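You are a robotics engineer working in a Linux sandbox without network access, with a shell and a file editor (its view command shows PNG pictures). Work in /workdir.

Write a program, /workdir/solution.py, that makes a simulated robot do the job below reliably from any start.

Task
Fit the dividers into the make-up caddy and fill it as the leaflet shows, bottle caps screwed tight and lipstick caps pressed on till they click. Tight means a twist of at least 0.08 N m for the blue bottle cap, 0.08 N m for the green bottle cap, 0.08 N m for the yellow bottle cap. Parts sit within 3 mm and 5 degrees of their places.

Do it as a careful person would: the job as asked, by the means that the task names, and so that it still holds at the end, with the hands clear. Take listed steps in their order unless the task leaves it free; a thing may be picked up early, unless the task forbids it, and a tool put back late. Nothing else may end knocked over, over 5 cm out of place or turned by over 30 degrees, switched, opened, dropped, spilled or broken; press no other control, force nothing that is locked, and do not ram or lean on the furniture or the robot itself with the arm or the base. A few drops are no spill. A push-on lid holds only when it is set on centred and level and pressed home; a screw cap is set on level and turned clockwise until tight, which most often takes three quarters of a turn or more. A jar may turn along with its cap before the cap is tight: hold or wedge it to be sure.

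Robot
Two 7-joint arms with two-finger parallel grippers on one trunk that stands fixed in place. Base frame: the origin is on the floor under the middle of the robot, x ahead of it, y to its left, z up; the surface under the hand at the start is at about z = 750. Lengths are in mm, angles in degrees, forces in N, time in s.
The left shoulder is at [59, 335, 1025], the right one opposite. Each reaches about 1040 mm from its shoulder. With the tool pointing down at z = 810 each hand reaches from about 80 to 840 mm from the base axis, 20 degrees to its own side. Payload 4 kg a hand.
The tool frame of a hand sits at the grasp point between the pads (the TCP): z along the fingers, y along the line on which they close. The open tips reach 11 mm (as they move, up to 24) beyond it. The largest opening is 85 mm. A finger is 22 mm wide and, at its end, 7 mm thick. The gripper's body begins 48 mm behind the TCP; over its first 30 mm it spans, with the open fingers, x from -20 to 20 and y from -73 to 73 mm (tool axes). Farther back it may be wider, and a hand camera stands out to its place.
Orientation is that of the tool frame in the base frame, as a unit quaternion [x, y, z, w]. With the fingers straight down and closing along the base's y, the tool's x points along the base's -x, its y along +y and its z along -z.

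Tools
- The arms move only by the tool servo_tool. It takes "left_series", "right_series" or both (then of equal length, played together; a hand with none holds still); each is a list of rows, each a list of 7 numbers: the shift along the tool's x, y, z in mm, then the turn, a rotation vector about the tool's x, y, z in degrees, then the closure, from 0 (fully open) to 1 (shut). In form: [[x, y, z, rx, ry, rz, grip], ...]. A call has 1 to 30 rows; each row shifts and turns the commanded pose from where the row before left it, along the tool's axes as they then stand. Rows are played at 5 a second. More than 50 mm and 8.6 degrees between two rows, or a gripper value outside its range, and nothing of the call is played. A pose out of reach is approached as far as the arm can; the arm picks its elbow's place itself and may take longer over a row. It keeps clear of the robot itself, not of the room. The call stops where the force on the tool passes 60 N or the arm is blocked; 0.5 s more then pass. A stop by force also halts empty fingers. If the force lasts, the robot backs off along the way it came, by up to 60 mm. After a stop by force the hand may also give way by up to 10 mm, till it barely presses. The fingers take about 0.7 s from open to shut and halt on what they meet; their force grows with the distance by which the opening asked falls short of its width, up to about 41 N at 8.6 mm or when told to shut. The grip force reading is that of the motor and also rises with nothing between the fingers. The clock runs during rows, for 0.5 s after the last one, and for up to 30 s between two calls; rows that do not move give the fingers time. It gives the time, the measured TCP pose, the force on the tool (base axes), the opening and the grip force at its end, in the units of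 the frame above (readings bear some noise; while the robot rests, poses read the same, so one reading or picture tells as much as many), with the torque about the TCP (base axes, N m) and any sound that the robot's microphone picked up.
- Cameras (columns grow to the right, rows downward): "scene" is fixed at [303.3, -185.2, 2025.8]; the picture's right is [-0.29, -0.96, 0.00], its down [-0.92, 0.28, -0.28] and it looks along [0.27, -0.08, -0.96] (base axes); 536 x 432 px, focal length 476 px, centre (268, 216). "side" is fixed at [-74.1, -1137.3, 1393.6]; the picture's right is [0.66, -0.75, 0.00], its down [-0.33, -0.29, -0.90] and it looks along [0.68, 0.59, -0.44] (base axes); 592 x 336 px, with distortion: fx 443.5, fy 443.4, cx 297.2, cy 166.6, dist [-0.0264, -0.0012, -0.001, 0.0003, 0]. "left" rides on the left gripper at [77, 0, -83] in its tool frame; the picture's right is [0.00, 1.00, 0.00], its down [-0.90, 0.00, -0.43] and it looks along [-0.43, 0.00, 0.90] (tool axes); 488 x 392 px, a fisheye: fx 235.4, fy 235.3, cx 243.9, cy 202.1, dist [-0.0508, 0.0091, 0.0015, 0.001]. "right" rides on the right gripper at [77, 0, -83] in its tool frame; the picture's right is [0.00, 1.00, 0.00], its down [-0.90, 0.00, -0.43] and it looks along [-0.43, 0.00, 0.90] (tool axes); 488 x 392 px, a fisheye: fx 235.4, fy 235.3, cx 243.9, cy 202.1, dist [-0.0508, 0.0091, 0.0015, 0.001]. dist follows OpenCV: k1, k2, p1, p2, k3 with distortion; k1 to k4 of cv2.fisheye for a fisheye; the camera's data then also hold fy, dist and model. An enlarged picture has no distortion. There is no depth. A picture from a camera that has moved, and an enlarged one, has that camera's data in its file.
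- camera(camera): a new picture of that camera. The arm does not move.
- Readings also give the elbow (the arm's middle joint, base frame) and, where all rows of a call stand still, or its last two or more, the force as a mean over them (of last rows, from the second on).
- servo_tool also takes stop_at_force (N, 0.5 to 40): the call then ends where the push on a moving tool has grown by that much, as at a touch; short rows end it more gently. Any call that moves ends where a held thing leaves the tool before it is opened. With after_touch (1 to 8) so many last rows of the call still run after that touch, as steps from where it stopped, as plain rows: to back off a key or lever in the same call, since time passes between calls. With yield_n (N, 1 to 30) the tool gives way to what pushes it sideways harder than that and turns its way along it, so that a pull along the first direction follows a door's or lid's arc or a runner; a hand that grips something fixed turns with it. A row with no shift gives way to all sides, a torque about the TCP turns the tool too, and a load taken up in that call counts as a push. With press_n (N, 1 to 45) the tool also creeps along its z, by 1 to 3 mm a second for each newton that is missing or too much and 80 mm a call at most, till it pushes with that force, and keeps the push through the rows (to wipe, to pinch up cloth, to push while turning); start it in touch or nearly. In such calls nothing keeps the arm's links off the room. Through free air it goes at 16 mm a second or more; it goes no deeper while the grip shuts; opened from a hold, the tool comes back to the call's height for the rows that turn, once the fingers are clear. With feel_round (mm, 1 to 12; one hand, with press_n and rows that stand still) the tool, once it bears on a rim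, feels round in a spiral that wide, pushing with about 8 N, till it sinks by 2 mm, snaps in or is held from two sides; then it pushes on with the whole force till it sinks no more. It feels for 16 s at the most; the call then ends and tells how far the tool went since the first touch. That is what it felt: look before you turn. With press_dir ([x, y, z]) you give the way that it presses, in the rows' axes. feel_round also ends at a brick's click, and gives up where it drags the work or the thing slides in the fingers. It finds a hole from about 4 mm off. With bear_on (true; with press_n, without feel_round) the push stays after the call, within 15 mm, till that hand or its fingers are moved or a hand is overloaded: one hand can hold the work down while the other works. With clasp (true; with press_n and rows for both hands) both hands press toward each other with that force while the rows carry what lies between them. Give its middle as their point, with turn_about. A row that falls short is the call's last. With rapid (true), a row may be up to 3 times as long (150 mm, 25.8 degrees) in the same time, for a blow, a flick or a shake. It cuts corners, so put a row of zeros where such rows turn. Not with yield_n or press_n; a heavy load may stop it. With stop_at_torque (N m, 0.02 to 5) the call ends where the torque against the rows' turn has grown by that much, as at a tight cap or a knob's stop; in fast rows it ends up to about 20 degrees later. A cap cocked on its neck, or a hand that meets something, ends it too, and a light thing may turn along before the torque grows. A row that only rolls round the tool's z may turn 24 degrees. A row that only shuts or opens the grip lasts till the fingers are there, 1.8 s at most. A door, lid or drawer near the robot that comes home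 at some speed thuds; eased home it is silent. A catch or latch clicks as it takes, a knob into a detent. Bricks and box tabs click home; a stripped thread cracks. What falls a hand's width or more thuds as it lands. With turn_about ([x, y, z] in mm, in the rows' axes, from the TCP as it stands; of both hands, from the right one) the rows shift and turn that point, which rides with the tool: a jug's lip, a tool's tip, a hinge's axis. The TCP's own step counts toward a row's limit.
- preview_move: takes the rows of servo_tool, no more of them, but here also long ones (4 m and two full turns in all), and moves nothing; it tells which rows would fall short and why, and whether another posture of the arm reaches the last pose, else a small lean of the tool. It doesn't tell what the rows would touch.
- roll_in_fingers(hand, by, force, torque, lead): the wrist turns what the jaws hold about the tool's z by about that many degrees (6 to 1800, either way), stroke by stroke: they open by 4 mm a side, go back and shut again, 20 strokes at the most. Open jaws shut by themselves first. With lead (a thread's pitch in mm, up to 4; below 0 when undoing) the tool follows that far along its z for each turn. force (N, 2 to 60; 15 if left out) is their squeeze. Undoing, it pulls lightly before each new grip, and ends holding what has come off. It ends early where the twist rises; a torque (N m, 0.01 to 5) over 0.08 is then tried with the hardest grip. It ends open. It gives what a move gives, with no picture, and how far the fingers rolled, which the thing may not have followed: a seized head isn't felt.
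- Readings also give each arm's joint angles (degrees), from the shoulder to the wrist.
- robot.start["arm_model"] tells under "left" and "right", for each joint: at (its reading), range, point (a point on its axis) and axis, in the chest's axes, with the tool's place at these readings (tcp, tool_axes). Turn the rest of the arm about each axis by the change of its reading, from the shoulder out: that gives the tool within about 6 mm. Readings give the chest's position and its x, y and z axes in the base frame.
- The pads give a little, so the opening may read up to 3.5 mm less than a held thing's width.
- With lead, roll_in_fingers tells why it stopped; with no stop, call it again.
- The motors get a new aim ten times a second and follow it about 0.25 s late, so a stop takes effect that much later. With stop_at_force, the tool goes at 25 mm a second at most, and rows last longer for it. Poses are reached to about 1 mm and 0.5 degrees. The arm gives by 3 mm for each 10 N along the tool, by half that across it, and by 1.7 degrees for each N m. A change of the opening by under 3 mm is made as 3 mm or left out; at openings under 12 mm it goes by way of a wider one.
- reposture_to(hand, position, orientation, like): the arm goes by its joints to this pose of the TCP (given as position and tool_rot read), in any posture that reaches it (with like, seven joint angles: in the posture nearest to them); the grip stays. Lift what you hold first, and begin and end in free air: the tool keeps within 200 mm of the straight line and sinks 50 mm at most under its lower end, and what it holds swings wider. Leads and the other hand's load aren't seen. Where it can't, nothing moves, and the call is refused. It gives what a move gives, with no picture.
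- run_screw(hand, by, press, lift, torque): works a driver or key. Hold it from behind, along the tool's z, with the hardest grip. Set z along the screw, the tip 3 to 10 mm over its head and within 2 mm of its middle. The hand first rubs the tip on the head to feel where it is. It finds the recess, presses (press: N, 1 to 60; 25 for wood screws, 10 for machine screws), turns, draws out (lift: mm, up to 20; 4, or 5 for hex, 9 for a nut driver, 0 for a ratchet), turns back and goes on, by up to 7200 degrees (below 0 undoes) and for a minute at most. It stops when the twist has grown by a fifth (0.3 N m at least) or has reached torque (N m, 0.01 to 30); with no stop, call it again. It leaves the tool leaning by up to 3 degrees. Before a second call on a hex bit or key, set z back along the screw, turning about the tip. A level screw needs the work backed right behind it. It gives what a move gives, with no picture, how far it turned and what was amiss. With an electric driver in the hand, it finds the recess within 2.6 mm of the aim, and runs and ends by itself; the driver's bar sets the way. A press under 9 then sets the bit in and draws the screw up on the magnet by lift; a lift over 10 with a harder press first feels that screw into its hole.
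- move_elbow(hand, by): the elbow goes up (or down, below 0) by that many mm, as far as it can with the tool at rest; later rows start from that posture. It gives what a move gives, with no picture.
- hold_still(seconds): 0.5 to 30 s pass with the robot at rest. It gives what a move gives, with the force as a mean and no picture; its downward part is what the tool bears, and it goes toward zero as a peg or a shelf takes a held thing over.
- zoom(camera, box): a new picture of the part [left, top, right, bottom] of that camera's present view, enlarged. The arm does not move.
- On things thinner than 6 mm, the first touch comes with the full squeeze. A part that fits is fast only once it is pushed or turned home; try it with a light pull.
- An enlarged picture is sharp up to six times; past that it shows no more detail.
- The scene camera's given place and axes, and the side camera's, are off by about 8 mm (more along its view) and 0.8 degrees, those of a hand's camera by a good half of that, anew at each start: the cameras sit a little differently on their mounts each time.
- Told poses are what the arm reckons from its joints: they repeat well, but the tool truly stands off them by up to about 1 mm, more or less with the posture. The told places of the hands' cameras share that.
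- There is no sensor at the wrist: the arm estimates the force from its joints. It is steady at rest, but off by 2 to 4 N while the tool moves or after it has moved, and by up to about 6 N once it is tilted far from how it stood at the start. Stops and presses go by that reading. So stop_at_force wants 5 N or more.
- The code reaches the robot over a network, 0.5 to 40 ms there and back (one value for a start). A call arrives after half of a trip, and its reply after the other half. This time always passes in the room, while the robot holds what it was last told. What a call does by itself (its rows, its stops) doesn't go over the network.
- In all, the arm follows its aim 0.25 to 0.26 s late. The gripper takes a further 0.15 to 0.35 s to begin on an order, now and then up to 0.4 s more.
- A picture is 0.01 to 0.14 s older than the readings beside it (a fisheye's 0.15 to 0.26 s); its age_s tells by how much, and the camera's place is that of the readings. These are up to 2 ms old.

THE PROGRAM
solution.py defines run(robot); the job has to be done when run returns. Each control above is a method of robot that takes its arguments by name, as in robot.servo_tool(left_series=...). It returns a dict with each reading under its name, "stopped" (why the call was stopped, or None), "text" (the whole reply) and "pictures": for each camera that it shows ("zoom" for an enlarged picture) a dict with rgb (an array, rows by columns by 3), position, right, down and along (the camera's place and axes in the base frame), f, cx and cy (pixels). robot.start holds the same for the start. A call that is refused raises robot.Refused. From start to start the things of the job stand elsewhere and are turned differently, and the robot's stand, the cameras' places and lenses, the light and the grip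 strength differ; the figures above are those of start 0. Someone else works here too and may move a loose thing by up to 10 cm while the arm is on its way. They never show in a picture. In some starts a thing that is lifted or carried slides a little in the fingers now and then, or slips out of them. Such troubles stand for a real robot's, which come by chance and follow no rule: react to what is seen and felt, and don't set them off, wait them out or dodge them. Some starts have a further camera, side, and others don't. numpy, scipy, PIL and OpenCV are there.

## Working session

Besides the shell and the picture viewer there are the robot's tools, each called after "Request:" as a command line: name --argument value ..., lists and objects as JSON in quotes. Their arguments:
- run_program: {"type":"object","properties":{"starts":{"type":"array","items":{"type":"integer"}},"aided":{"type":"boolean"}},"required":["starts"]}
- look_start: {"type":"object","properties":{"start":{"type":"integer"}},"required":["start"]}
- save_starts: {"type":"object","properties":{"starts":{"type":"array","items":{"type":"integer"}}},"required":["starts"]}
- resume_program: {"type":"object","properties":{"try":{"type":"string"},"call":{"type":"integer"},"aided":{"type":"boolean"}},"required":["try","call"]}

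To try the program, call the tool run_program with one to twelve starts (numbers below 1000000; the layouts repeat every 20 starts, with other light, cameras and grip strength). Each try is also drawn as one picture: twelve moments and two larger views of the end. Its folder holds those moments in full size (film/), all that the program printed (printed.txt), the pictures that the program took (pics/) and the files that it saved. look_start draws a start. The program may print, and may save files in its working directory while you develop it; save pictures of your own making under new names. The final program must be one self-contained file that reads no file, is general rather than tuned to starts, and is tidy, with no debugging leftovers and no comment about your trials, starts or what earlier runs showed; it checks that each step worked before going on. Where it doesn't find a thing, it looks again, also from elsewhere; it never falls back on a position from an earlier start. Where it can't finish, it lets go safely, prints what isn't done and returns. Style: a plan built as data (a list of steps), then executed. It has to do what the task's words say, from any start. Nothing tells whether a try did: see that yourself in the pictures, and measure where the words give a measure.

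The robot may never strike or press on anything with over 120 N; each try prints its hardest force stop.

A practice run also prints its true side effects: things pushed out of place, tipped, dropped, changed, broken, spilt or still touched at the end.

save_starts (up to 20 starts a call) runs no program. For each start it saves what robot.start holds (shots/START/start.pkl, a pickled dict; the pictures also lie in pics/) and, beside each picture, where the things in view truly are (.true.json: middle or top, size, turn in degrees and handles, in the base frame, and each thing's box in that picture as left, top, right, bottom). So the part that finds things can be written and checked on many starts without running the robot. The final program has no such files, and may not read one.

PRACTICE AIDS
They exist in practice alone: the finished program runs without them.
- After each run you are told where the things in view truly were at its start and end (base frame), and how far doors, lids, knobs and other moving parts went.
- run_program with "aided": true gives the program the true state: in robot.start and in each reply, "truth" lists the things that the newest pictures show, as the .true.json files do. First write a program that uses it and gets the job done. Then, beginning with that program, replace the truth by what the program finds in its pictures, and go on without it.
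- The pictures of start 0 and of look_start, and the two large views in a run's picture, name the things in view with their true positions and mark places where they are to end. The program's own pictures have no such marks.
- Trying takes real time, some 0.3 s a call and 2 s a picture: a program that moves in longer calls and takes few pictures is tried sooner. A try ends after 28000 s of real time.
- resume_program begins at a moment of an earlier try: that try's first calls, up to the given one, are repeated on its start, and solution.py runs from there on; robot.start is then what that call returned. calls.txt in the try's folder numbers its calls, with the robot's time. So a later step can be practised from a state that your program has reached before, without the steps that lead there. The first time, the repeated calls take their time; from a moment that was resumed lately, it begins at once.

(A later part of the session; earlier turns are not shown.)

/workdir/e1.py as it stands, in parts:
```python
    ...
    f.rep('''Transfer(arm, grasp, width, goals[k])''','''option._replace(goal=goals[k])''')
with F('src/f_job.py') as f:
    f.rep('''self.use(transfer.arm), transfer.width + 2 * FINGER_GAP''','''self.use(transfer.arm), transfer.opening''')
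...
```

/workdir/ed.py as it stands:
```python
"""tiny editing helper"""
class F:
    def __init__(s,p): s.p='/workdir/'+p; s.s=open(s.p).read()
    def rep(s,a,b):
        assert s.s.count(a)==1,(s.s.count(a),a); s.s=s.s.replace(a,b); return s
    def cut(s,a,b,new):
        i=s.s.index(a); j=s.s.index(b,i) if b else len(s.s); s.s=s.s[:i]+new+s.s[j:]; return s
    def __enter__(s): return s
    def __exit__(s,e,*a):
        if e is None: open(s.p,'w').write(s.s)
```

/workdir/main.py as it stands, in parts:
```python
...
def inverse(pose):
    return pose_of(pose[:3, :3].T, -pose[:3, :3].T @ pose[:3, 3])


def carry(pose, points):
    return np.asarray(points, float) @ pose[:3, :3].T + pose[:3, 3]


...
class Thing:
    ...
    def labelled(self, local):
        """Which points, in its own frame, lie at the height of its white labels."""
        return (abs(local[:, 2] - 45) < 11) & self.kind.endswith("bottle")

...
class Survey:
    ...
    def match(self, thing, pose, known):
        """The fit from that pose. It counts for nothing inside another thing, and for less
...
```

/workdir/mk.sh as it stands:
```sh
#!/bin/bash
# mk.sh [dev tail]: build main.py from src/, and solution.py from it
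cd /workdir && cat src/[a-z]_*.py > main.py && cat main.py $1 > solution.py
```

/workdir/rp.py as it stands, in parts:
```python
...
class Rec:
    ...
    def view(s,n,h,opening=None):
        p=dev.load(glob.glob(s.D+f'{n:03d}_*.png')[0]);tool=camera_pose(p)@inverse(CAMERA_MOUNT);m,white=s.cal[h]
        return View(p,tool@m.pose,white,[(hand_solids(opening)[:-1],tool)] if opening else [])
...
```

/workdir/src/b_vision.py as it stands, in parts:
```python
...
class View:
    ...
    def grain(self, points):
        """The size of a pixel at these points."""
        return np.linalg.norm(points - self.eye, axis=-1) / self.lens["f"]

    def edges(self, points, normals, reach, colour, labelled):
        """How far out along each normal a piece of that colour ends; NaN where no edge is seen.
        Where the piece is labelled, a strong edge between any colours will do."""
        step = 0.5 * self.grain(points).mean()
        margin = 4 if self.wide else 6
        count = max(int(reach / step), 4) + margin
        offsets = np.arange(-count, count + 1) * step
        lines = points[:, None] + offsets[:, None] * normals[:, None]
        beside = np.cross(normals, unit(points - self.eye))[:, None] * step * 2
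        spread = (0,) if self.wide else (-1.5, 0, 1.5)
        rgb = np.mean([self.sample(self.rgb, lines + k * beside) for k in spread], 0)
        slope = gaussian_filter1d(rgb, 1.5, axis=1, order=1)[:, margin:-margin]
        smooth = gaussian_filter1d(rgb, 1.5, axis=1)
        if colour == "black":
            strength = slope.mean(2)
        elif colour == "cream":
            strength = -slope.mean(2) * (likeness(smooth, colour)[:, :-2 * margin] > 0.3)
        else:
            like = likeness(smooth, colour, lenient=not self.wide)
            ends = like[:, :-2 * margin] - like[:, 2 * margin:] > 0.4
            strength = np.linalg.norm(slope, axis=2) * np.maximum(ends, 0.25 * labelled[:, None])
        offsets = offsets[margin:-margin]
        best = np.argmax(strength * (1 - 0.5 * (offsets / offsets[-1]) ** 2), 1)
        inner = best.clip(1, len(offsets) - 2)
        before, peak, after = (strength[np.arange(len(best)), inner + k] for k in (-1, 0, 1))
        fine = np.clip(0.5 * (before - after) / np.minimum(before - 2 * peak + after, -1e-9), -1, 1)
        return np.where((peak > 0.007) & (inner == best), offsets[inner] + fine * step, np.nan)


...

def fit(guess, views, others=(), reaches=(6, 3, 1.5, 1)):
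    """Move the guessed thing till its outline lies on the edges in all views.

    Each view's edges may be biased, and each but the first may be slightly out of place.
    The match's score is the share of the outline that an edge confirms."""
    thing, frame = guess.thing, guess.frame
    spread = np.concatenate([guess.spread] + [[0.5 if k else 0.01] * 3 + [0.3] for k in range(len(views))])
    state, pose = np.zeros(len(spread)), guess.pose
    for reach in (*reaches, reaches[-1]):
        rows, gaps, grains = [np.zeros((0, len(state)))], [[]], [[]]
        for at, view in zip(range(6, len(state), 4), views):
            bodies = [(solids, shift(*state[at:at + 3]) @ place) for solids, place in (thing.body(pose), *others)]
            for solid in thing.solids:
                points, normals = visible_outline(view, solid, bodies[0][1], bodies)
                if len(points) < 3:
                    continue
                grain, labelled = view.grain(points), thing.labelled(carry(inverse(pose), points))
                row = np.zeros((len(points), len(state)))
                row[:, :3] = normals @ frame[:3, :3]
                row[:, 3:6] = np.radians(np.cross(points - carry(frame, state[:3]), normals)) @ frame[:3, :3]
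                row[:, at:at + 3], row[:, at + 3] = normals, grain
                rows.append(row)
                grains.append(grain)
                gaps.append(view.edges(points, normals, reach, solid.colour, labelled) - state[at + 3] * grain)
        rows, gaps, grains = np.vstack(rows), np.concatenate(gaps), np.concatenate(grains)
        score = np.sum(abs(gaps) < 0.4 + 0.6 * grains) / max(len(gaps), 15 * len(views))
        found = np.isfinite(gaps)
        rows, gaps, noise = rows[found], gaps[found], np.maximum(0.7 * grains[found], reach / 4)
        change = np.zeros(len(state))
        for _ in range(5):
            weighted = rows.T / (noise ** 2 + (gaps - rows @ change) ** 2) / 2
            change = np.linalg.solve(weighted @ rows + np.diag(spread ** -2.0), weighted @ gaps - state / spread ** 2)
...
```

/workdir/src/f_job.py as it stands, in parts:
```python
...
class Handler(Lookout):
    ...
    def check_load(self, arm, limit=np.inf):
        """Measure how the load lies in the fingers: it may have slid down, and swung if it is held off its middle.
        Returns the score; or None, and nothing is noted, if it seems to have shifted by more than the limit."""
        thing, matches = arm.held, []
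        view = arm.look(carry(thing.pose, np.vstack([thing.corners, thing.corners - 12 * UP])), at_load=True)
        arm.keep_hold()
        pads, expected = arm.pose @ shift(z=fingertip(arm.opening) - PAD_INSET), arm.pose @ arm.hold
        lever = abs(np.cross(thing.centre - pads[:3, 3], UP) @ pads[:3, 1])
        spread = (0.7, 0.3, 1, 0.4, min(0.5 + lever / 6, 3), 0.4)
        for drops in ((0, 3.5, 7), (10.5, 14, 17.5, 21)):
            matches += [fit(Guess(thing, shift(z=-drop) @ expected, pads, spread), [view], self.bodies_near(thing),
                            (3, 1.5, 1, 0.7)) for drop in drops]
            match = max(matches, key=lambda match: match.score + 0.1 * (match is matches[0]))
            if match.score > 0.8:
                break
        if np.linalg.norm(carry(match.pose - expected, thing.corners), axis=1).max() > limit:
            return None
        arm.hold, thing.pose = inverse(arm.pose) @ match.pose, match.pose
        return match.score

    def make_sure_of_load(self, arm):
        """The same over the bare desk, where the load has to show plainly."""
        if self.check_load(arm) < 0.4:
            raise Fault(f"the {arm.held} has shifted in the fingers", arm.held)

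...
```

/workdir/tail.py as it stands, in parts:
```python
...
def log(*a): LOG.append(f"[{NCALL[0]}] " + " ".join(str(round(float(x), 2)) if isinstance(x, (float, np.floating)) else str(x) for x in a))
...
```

```bash
cd /workdir; python3 - <<'E'
from ed import F
with F('src/b_vision.py') as f:
    f.rep('def fit(guess, views, others=(), reaches=(6, 3, 1.5, 1)):','def fit(guess, views, others=(), reaches=(6, 3, 1.5, 1), any_colour=False):')
    f.rep('''                grain, labelled = view.grain(points), thing.labelled(carry(inverse(pose), points))
''','''                grain, tinted = view.grain(points), thing.labelled(carry(inverse(pose), points)) | any_colour
''')
    f.rep('solid.colour, labelled) - state','solid.colour, tinted) - state')
    f.rep('def edges(self, points, normals, reach, colour, labelled):','def edges(self, points, normals, reach, colour, tinted):')
    f.rep('Where the piece is labelled, a strong edge between any colours will do.','Where a label or a reflection tints the piece, a strong edge between any colours will do.')
    f.rep('0.25 * labelled[:, None]','0.25 * tinted[:, None]')
with F('src/f_job.py') as f:
    f.rep('(3, 1.5, 1, 0.7)) for drop in drops]','(3, 1.5, 1, 0.7), any_colour=thing.kind == "lipstick cap") for drop in drops]')
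E
python3 - <<'E'
import re,glob,numpy as np
out=[]
for f in sorted(glob.glob('/workdir/runs/0[34]*/log.txt')):
    L=open(f).read().split('\n')
    for i,l in enumerate(L):
        if re.search(r'\] (put_down|hand_over)',l):
            n=None;v=[]
            for k in L[i+1:i+40]:
                m=re.match(r'\[(\d+)\] fit \d+ (.*) views 1 score (\S+)',k)
                if m and (n is None or m[1]==n): n=m[1];v.append(float(m[3]));name=m[2]
            if v: out.append((max(v),name,f.split('/')[3],n))
out.sort();print(len(out));[print(o) for o in out[:12]]
E
```

```text
159
(0.52, 'green bottle', '035_start43', '183')
(0.55, 'cream caddy', '030_start31', '45')
(0.55, 'cream caddy', '030_start31', '67')
(0.55, 'cream caddy', '030_start31', '90')
(0.59, 'purple lipstick cap', '033_start20', '1732')
(0.69, 'cream caddy', '042_start213', '45')
(0.71, 'orange lipstick cap', '033_start20', '1456')
(0.76, 'cream caddy', '032_start26', '67')
(0.77, 'orange lipstick', '031_start31', '675')
(0.78, 'orange lipstick', '032_start23', '1034')
(0.8, 'purple lipstick cap', '031_start9', '822')
(0.81, 'green bottle cap', '032_start26', '767')
```

```bash
cd /workdir; python3 - <<'E'
from ed import F
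with F('src/f_job.py') as f:
    f.rep('if self.check_load(arm) < 0.4:','if self.check_load(arm) < 0.45:')
E
./mk.sh; awk 'length>120' solution.py; python3 -c "import solution"; md5sum solution.py; rm -rf src_bak6; cp -r src src_bak6; df -h /workdir | tail -1
```

```text
82a6b744d3577a55b8a0c6bfafd64c38  solution.py
/dev/vda        252G   13G   70G  15% /
```

Request:
run_program --starts '[316,318,319,313,300,304,311,306]'

```text
start 316: the program ran to its end; ended at 1198 s after 827 calls; force stops 0; side effects: none; picture: runs/047_start316/film.png
truly, at the start (base frame, mm): cream make-up caddy middle [613.0, 58.0, 775.0], turned -88.0 degrees; long pink divider middle [700.0, 354.0, 780.0], turned -88.0 degrees; short pink divider middle [701.0, 306.0, 780.0], turned -88.0 degrees; short pink divider middle [702.0, 258.0, 780.0], turned -88.0 degrees; red lipstick middle [545.0, 254.0, 791.0], turned 61.0 degrees; orange lipstick middle [540.0, 402.0, 791.0], turned 51.0 degrees; purple lipstick middle [486.0, 184.0, 791.0], turned 178.0 degrees; blue lotion bottle middle [643.0, -149.0, 792.0], turned 110.0 degrees; green lotion bottle middle [703.0, -243.0, 792.0], turned 46.0 degrees; yellow lotion bottle middle [538.0, -119.0, 792.0], turned 147.0 degrees; red lipstick cap middle [628.0, -249.0, 773.0], turned 29.0 degrees; orange lipstick cap middle [641.0, -200.0, 773.0], turned -54.0 degrees; purple lipstick cap middle [513.0, -253.0, 773.0], turned -160.0 degrees; blue bottle cap middle [609.0, -62.0, 766.0], turned 43.0 degrees; green bottle cap middle [529.0, 154.0, 766.0], turned 71.0 degrees; yellow bottle cap middle [737.0, -67.0, 766.0], turned -147.0 degrees
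truly, at the end (base frame, mm): cream make-up caddy middle [363.0, 3.0, 769.0], turned -94.0 degrees; long pink divider middle [358.0, 3.0, 776.0], turned 176.0 degrees; short pink divider middle [362.0, -19.0, 776.0], turned -94.0 degrees; short pink divider middle [364.0, 25.0, 776.0], turned -94.0 degrees; red lipstick middle [345.0, 49.0, 793.0], turned 168.0 degrees; orange lipstick middle [341.0, 4.0, 793.0], turned 143.0 degrees; purple lipstick middle [338.0, -41.0, 793.0], turned 166.0 degrees; blue lotion bottle middle [383.0, 46.0, 794.0], turned -94.0 degrees; green lotion bottle middle [379.0, 1.0, 794.0], turned 176.0 degrees; yellow lotion bottle middle [379.0, -42.0, 794.0], turned -94.0 degrees; red lipstick cap middle [345.0, 49.0, 818.0], turned 22.0 degrees; orange lipstick cap middle [341.0, 4.0, 818.0], turned -3.0 degrees; purple lipstick cap middle [338.0, -41.0, 818.0], turned -157.0 degrees; blue bottle cap middle [383.0, 46.0, 830.0], turned 149.0 degrees; green bottle cap middle [379.0, 1.0, 830.0], turned 119.0 degrees; yellow bottle cap middle [379.0, -42.0, 830.0], turned 155.0 degrees
The caddy is filled.

start 318: the program ran to its end; ended at 1291 s after 890 calls; force stops 0; side effects: none; picture: runs/047_start318/film.png
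truly, at the start (base frame, mm): cream make-up caddy middle [668.0, -2.0, 775.0], turned 88.0 degrees; long pink divider middle [701.0, 278.0, 780.0], turned -89.0 degrees; short pink divider middle [703.0, 230.0, 780.0], turned -89.0 degrees; short pink divider middle [704.0, 182.0, 780.0], turned -89.0 degrees; red lipstick middle [556.0, 197.0, 791.0], turned -177.0 degrees; orange lipstick middle [504.0, 329.0, 791.0], turned -174.0 degrees; purple lipstick middle [669.0, 113.0, 791.0], turned -1.0 degrees; blue lotion bottle middle [654.0, -272.0, 792.0], turned 90.0 degrees; green lotion bottle middle [751.0, -44.0, 792.0], turned 116.0 degrees; yellow lotion bottle middle [534.0, -226.0, 792.0], turned 58.0 degrees; red lipstick cap middle [514.0, -343.0, 773.0], turned 126.0 degrees; orange lipstick cap middle [525.0, -142.0, 773.0], turned -57.0 degrees; purple lipstick cap middle [521.0, 17.0, 773.0], turned -88.0 degrees; blue bottle cap middle [642.0, -328.0, 766.0], turned 34.0 degrees; green bottle cap middle [661.0, -132.0, 766.0], turned -175.0 degrees; yellow bottle cap middle [495.0, 169.0, 766.0], turned 68.0 degrees
truly, at the end (base frame, mm): cream make-up caddy middle [365.0, 0.0, 769.0], turned 87.0 degrees; long pink divider middle [370.0, -1.0, 776.0], turned 177.0 degrees; short pink divider middle [366.0, 21.0, 776.0], turned 87.0 degrees; short pink divider middle [363.0, -23.0, 776.0], turned 87.0 degrees; red lipstick middle [385.0, -46.0, 793.0], turned -166.0 degrees; orange lipstick middle [387.0, -2.0, 793.0], turned -180.0 degrees; purple lipstick middle [389.0, 42.0, 793.0], turned -21.0 degrees; blue lotion bottle middle [345.0, -44.0, 794.0], turned 177.0 degrees; green lotion bottle middle [349.0, 0.0, 794.0], turned -3.0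 degrees; yellow lotion bottle middle [350.0, 44.0, 794.0], turned 177.0 degrees; red lipstick cap middle [385.0, -46.0, 818.0], turned 153.0 degrees; orange lipstick cap middle [387.0, -2.0, 818.0], turned -66.0 degrees; purple lipstick cap middle [389.0, 42.0, 818.0], turned -66.0 degrees; blue bottle cap middle [345.0, -44.0, 830.0], turned -129.0 degrees; green bottle cap middle [349.0, 0.0, 830.0], turned 14.0 degrees; yellow bottle cap middle [350.0, 44.0, 830.0], turned 141.0 degrees
purple lipstick cap: the purple lipstick cap has slipped from the fingers
The caddy is filled.

start 319: the program ran to its end; ended at 1251 s after 853 calls; force stops 0; side effects: none; picture: runs/047_start319/film.png
truly, at the start (base frame, mm): cream make-up caddy middle [727.0, -47.0, 775.0], turned 22.0 degrees; long pink divider middle [762.0, 249.0, 780.0], turned -91.0 degrees; short pink divider middle [761.0, 201.0, 780.0], turned -91.0 degrees; short pink divider middle [760.0, 153.0, 780.0], turned -91.0 degrees; red lipstick middle [639.0, 305.0, 791.0], turned -66.0 degrees; orange lipstick middle [685.0, 153.0, 791.0], turned 165.0 degrees; purple lipstick middle [615.0, 243.0, 791.0], turned -7.0 degrees; blue lotion bottle middle [872.0, -367.0, 786.0], turned -104.0 degrees; green lotion bottle middle [760.0, -282.0, 792.0], turned 61.0 degrees; yellow lotion bottle middle [537.0, -349.0, 792.0], turned -29.0 degrees; red lipstick cap middle [665.0, -325.0, 773.0], turned -58.0 degrees; orange lipstick cap middle [587.0, -380.0, 773.0], turned -157.0 degrees; purple lipstick cap middle [537.0, -79.0, 773.0], turned 132.0 degrees; blue bottle cap middle [697.0, -182.0, 766.0], turned -26.0 degrees; green bottle cap middle [767.0, -223.0, 766.0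], turned -48.0 degrees; yellow bottle cap middle [595.0, 62.0, 766.0], turned -156.0 degrees
truly, at the end (base frame, mm): cream make-up caddy middle [368.0, 1.0, 769.0], turned 89.0 degrees; long pink divider middle [373.0, 1.0, 776.0], turned 179.0 degrees; short pink divider middle [368.0, -21.0, 776.0], turned 89.0 degrees; short pink divider middle [369.0, 23.0, 776.0], turned 89.0 degrees; red lipstick middle [390.0, -43.0, 793.0], turned 36.0 degrees; orange lipstick middle [391.0, 2.0, 793.0], turned 171.0 degrees; purple lipstick middle [392.0, 45.0, 793.0], turned 12.0 degrees; blue lotion bottle middle [350.0, -43.0, 794.0], turned 89.0 degrees; green lotion bottle middle [350.0, 1.0, 794.0], turned 179.0 degrees; yellow lotion bottle middle [352.0, 45.0, 794.0], turned 89.0 degrees; red lipstick cap middle [390.0, -43.0, 818.0], turned -35.0 degrees; orange lipstick cap middle [391.0, 2.0, 818.0], turned -85.0 degrees; purple lipstick cap middle [392.0, 45.0, 818.0], turned 2.0 degrees; blue bottle cap middle [350.0, -43.0, 830.0], turned 102.0 degrees; green bottle cap middle [350.0, 1.0, 830.0], turned 5.0 degrees; yellow bottle cap middle [352.0, 45.0, 830.0], turned -108.0 degrees
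green bottle cap: the green bottle cap is not where it was
The caddy is filled.

start 313: the program ran to its end; ended at 1255 s after 848 calls; force stops 0; side effects: none; picture: runs/047_start313/film.png
truly, at the start (base frame, mm): cream make-up caddy middle [642.0, 18.0, 775.0], turned -13.0 degrees; long pink divider middle [686.0, 242.0, 780.0], turned -87.0 degrees; short pink divider middle [688.0, 195.0, 780.0], turned -87.0 degrees; short pink divider middle [690.0, 147.0, 780.0], turned -87.0 degrees; red lipstick middle [541.0, 282.0, 791.0], turned 72.0 degrees; orange lipstick middle [611.0, 130.0, 791.0], turned -111.0 degrees; purple lipstick middle [765.0, 133.0, 791.0], turned 163.0 degrees; blue lotion bottle middle [555.0, -460.0, 766.0], turned -155.0 degrees; green lotion bottle middle [547.0, -180.0, 792.0], turned -134.0 degrees; yellow lotion bottle middle [757.0, -151.0, 792.0], turned 11.0 degrees; red lipstick cap middle [661.0, -349.0, 773.0], turned 106.0 degrees; orange lipstick cap middle [647.0, -242.0, 773.0], turned 39.0 degrees; purple lipstick cap middle [681.0, -89.0, 773.0], turned -141.0 degrees; blue bottle cap middle [755.0, -292.0, 766.0], turned 10.0 degrees; green bottle cap middle [496.0, 196.0, 766.0], turned 41.0 degrees; yellow bottle cap middle [535.0, 46.0, 766.0], turned -179.0 degrees
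truly, at the end (base frame, mm): cream make-up caddy middle [367.0, 0.0, 769.0], turned 89.0 degrees; long pink divider middle [372.0, -1.0, 776.0], turned 179.0 degrees; short pink divider middle [366.0, -22.0, 776.0], turned 89.0 degrees; short pink divider middle [367.0, 22.0, 776.0], turned 89.0 degrees; red lipstick middle [388.0, -45.0, 793.0], turned 92.0 degrees; orange lipstick middle [389.0, -1.0, 793.0], turned -132.0 degrees; purple lipstick middle [389.0, 44.0, 793.0], turned 9.0 degrees; blue lotion bottle middle [349.0, -44.0, 794.0], turned 89.0 degrees; green lotion bottle middle [349.0, -1.0, 794.0], turned 0.0 degrees; yellow lotion bottle middle [350.0, 44.0, 794.0], turned 89.0 degrees; red lipstick cap middle [388.0, -45.0, 818.0], turned 101.0 degrees; orange lipstick cap middle [389.0, -1.0, 818.0], turned 136.0 degrees; purple lipstick cap middle [389.0, 44.0, 818.0], turned -90.0 degrees; blue bottle cap middle [349.0, -44.0, 830.0], turned -109.0 degrees; green bottle cap middle [349.0, -1.0, 830.0], turned 96.0 degrees; yellow bottle cap middle [350.0, 44.0, 830.0], turned -138.0 degrees
The caddy is filled.

start 300: the program ran to its end; ended at 1258 s after 849 calls; force stops 0; side effects: none; picture: runs/047_start300/film.png
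truly, at the start (base frame, mm): cream make-up caddy middle [613.0, -8.0, 775.0], turned 97.0 degrees; long pink divider middle [756.0, 247.0, 780.0], turned -93.0 degrees; short pink divider middle [754.0, 199.0, 780.0], turned -93.0 degrees; short pink divider middle [752.0, 151.0, 780.0], turned -93.0 degrees; red lipstick middle [545.0, 282.0, 791.0], turned -18.0 degrees; orange lipstick middle [620.0, 112.0, 791.0], turned -112.0 degrees; purple lipstick middle [780.0, -51.0, 791.0], turned -65.0 degrees; blue lotion bottle middle [786.0, -302.0, 792.0], turned 108.0 degrees; green lotion bottle middle [547.0, -312.0, 792.0], turned -108.0 degrees; yellow lotion bottle middle [694.0, -87.0, 792.0], turned -90.0 degrees; red lipstick cap middle [693.0, -371.0, 773.0], turned 135.0 degrees; orange lipstick cap middle [647.0, -211.0, 773.0], turned -115.0 degrees; purple lipstick cap middle [559.0, -380.0, 773.0], turned 82.0 degrees; blue bottle cap middle [709.0, -155.0, 766.0], turned -21.0 degrees; green bottle cap middle [584.0, 189.0, 766.0], turned -168.0 degrees; yellow bottle cap middle [753.0, -211.0, 766.0], turned 115.0 degrees
truly, at the end (base frame, mm): cream make-up caddy middle [367.0, 2.0, 769.0], turned 90.0 degrees; long pink divider middle [372.0, 1.0, 776.0], turned 180.0 degrees; short pink divider middle [367.0, 23.0, 776.0], turned 90.0 degrees; short pink divider middle [367.0, -21.0, 776.0], turned 90.0 degrees; red lipstick middle [389.0, -42.0, 793.0], turned -4.0 degrees; orange lipstick middle [388.0, 1.0, 793.0], turned -97.0 degrees; purple lipstick middle [389.0, 45.0, 793.0], turned -51.0 degrees; blue lotion bottle middle [349.0, -43.0, 794.0], turned 90.0 degrees; green lotion bottle middle [350.0, 0.0, 794.0], turned 91.0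 degrees; yellow lotion bottle middle [350.0, 46.0, 794.0], turned 0.0 degrees; red lipstick cap middle [389.0, -42.0, 818.0], turned 166.0 degrees; orange lipstick cap middle [388.0, 1.0, 818.0], turned -71.0 degrees; purple lipstick cap middle [389.0, 45.0, 818.0], turned 110.0 degrees; blue bottle cap middle [349.0, -43.0, 830.0], turned 149.0 degrees; green bottle cap middle [350.0, 0.0, 830.0], turned -92.0 degrees; yellow bottle cap middle [350.0, 46.0, 830.0], turned 54.0 degrees
The caddy is filled.

start 304: the program ran to its end; ended at 1294 s after 895 calls; force stops 0; side effects: none; picture: runs/047_start304/film.png
truly, at the start (base frame, mm): cream make-up caddy middle [644.0, -97.0, 775.0], turned 12.0 degrees; long pink divider middle [714.0, 240.0, 780.0], turned -90.0 degrees; short pink divider middle [714.0, 192.0, 780.0], turned -90.0 degrees; short pink divider middle [714.0, 144.0, 780.0], turned -90.0 degrees; red lipstick middle [504.0, 45.0, 791.0], turned 77.0 degrees; orange lipstick middle [508.0, 170.0, 791.0], turned 18.0 degrees; purple lipstick middle [525.0, -43.0, 791.0], turned 24.0 degrees; blue lotion bottle middle [620.0, -220.0, 792.0], turned 73.0 degrees; green lotion bottle middle [780.0, -273.0, 792.0], turned -5.0 degrees; yellow lotion bottle middle [680.0, 66.0, 792.0], turned -109.0 degrees; red lipstick cap middle [732.0, -311.0, 773.0], turned -84.0 degrees; orange lipstick cap middle [826.0, -344.0, 767.0], turned -86.0 degrees; purple lipstick cap middle [645.0, -340.0, 773.0], turned 147.0 degrees; blue bottle cap middle [737.0, 31.0, 766.0], turned -169.0 degrees; green bottle cap middle [787.0, 158.0, 766.0], turned 11.0 degrees; yellow bottle cap middle [531.0, -283.0, 766.0], turned -31.0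 degrees
truly, at the end (base frame, mm): cream make-up caddy middle [366.0, -2.0, 769.0], turned 90.0 degrees; long pink divider middle [372.0, -2.0, 776.0], turned 180.0 degrees; short pink divider middle [366.0, 20.0, 776.0], turned 90.0 degrees; short pink divider middle [366.0, -24.0, 776.0], turned 90.0 degrees; red lipstick middle [389.0, -46.0, 793.0], turned 91.0 degrees; orange lipstick middle [388.0, -2.0, 793.0], turned 34.0 degrees; purple lipstick middle [389.0, 43.0, 793.0], turned 45.0 degrees; blue lotion bottle middle [348.0, -46.0, 794.0], turned 179.0 degrees; green lotion bottle middle [350.0, -2.0, 794.0], turned 89.0 degrees; yellow lotion bottle middle [350.0, 43.0, 794.0], turned -90.0 degrees; red lipstick cap middle [389.0, -46.0, 818.0], turned -52.0 degrees; orange lipstick cap middle [388.0, -2.0, 818.0], turned 6.0 degrees; purple lipstick cap middle [389.0, 43.0, 818.0], turned 155.0 degrees; blue bottle cap middle [348.0, -46.0, 830.0], turned -92.0 degrees; green bottle cap middle [350.0, -2.0, 830.0], turned -172.0 degrees; yellow bottle cap middle [350.0, 43.0, 830.0], turned 73.0 degrees
The caddy is filled.

start 311: the program ran to its end; ended at 1417 s after 956 calls; force stops 0; side effects: none; picture: runs/047_start311/film.png
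truly, at the start (base frame, mm): cream make-up caddy middle [528.0, -87.0, 775.0], turned 178.0 degrees; long pink divider middle [670.0, 271.0, 780.0], turned -88.0 degrees; short pink divider middle [672.0, 223.0, 780.0], turned -88.0 degrees; short pink divider middle [674.0, 175.0, 780.0], turned -88.0 degrees; red lipstick middle [495.0, 49.0, 791.0], turned 93.0 degrees; orange lipstick middle [674.0, 364.0, 761.0], turned -178.0 degrees; purple lipstick middle [518.0, 225.0, 791.0], turned -16.0 degrees; blue lotion bottle middle [529.0, -329.0, 792.0], turned -47.0 degrees; green lotion bottle middle [751.0, -236.0, 792.0], turned -28.0 degrees; yellow lotion bottle middle [739.0, 115.0, 792.0], turned -167.0 degrees; red lipstick cap middle [665.0, -118.0, 773.0], turned 133.0 degrees; orange lipstick cap middle [617.0, -225.0, 773.0], turned -5.0 degrees; purple lipstick cap middle [816.0, -337.0, 767.0], turned 141.0 degrees; blue bottle cap middle [751.0, -149.0, 766.0], turned 170.0 degrees; green bottle cap middle [487.0, 281.0, 766.0], turned -6.0 degrees; yellow bottle cap middle [552.0, 123.0, 766.0], turned 168.0 degrees
truly, at the end (base frame, mm): cream make-up caddy middle [362.0, 2.0, 769.0], turned -90.0 degrees; long pink divider middle [356.0, 2.0, 776.0], turned 180.0 degrees; short pink divider middle [362.0, -19.0, 776.0], turned -90.0 degrees; short pink divider middle [362.0, 25.0, 776.0], turned -90.0 degrees; red lipstick middle [342.0, 47.0, 793.0], turned 59.0 degrees; orange lipstick middle [341.0, 2.0, 793.0], turned 36.0 degrees; purple lipstick middle [341.0, -42.0, 793.0], turned 100.0 degrees; blue lotion bottle middle [378.0, 46.0, 794.0], turned 89.0 degrees; green lotion bottle middle [378.0, 2.0, 794.0], turned 89.0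 degrees; yellow lotion bottle middle [380.0, -42.0, 794.0], turned 89.0 degrees; red lipstick cap middle [342.0, 47.0, 818.0], turned -166.0 degrees; orange lipstick cap middle [341.0, 2.0, 818.0], turned -70.0 degrees; purple lipstick cap middle [341.0, -42.0, 818.0], turned -45.0 degrees; blue bottle cap middle [378.0, 46.0, 830.0], turned 82.0 degrees; green bottle cap middle [378.0, 2.0, 830.0], turned 173.0 degrees; yellow bottle cap middle [380.0, -42.0, 830.0], turned -105.0 degrees
first short divider: the pink short divider is not home
blue bottle cap: the blue bottle cap is not where it was
green bottle cap: the green bottle cap has slipped from the fingers
The caddy is filled.

start 306: the program ran to its end; ended at 823 s after 525 calls; force stops 0; side effects: none; picture: runs/047_start306/film.png
truly, at the start (base frame, mm): cream make-up caddy middle [666.0, -17.0, 775.0], turned -10.0 degrees; long pink divider middle [713.0, 382.0, 780.0], turned -92.0 degrees; short pink divider middle [712.0, 334.0, 780.0], turned -92.0 degrees; short pink divider middle [710.0, 286.0, 780.0], turned -92.0 degrees; red lipstick middle [641.0, 201.0, 791.0], turned 53.0 degrees; orange lipstick middle [492.0, 252.0, 791.0], turned 117.0 degrees; purple lipstick middle [538.0, 208.0, 791.0], turned 58.0 degrees; blue lotion bottle middle [495.0, -146.0, 792.0], turned -31.0 degrees; green lotion bottle middle [772.0, -81.0, 792.0], turned 101.0 degrees; yellow lotion bottle middle [542.0, -249.0, 792.0], turned -93.0 degrees; red lipstick cap middle [497.0, -6.0, 773.0], turned -98.0 degrees; orange lipstick cap middle [577.0, -135.0, 773.0], turned 111.0 degrees; purple lipstick cap middle [521.0, 109.0, 773.0], turned 58.0 degrees; blue bottle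 cap middle [702.0, -103.0, 766.0], turned -18.0 degrees; green bottle cap middle [774.0, 120.0, 766.0], turned 87.0 degrees; yellow bottle cap middle [521.0, -67.0, 766.0], turned 90.0 degrees
truly, at the end (base frame, mm): cream make-up caddy middle [677.0, 64.0, 775.0], turned -10.0 degrees; long pink divider middle [713.0, 382.0, 780.0], turned -92.0 degrees; short pink divider middle [712.0, 334.0, 780.0], turned -92.0 degrees; short pink divider middle [710.0, 286.0, 780.0], turned -92.0 degrees; red lipstick middle [641.0, 201.0, 791.0], turned 53.0 degrees; orange lipstick middle [492.0, 252.0, 791.0], turned 117.0 degrees; purple lipstick middle [538.0, 208.0, 791.0], turned 58.0 degrees; blue lotion bottle middle [495.0, -146.0, 792.0], turned -31.0 degrees; green lotion bottle middle [772.0, -81.0, 792.0], turned 101.0 degrees; yellow lotion bottle middle [542.0, -249.0, 792.0], turned -93.0 degrees; red lipstick cap middle [497.0, -6.0, 773.0], turned -98.0 degrees; orange lipstick cap middle [577.0, -135.0, 773.0], turned 111.0 degrees; purple lipstick cap middle [521.0, 109.0, 773.0], turned 58.0 degrees; blue bottle cap middle [702.0, -103.0, 766.0], turned -18.0 degrees; green bottle cap middle [774.0, 120.0, 766.0], turned 87.0 degrees; yellow bottle cap middle [521.0, -67.0, 766.0], turned 90.0 degrees
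caddy: the cream caddy is not where it was
caddy: the cream caddy is not between the fingers
caddy: the cream caddy is not between the fingers
caddy: the cream caddy is not between the fingers
caddy: the cream caddy is not between the fingers
caddy: the cream caddy is not between the fingers
caddy: the cream caddy is not between the fingers
caddy: the cream caddy is not between the fingers
caddy: the cream caddy is not between the fingers
caddy: the cream caddy is not between the fingers
Not done: caddy, long divider, first short divider, second short divider, blue bottle, green bottle, yellow bottle, blue bottle cap, green bottle cap, yellow bottle cap, red lipstick, orange lipstick, purple lipstick, red lipstick cap, orange lipstick cap, purple lipstick cap, all parts
```

```bash
cd /workdir; ls; ls runs | tail -20; ls runs/047_start306; cat runs/047_start306/printed.txt | head -40; wc -l src/*.py
```

```text
__pycache__
base.py
cal.pkl
cal2.pkl
capmarks.pkl
chk.py
col.py
dev.py
dims.py
draw.py
drop.py
e1.py
ed.py
ev1.py
ev2.py
ev3.py
fing.py
fnd.py
good_044.py
lg.py
lx.sh
main.py
mem.py
mk.sh
mk1.py
mk2.py
mk3.py
mkr.py
mon.sh
mont.py
pics
pl.sh
pp.py
rect.py
ref.py
refit.py
rp.py
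runs
sh2.py
shm.py
shots
show.py
slides.py
sm.sh
solution.py
src
src_bak1
src_bak2
src_bak3
src_bak4
src_bak5
src_bak6
start0
t1.py
t10.py
t11.py
t12.py
t13.py
t14.py
t15.py
t16.py
t17.py
t18.py
t19.py
t2.py
t20.py
t21.py
t3.py
t4.py
t5.py
t6.py
t7.py
t8.py
t9.py
tail.py
tr.py
tro.py
v
x1.py
x2.py
044_start228
044_start235
044_start237
045_start221
046_start240
046_start244
046_start245
046_start249
046_start250
046_start251
046_start252
046_start254
047_start300
047_start304
047_start306
047_start311
047_start313
047_start316
047_start318
047_start319
calls.txt
film
film.png
pics
printed.txt
solution.py
caddy: the cream caddy is not where it was
caddy: the cream caddy is not between the fingers
caddy: the cream caddy is not between the fingers
caddy: the cream caddy is not between the fingers
caddy: the cream caddy is not between the fingers
caddy: the cream caddy is not between the fingers
caddy: the cream caddy is not between the fingers
caddy: the cream caddy is not between the fingers
caddy: the cream caddy is not between the fingers
caddy: the cream caddy is not between the fingers
Not done: caddy, long divider, first short divider, second short divider, blue bottle, green bottle, yellow bottle, blue bottle cap, green bottle cap, yellow bottle cap, red lipstick, orange lipstick, purple lipstick, red lipstick cap, orange lipstick cap, purple lipstick cap, all parts
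  278 src/a_geometry.py
  241 src/b_vision.py
  177 src/c_search.py
  266 src/d_arm.py
  102 src/e_grasp.py
  668 src/f_job.py
 1732 total
```

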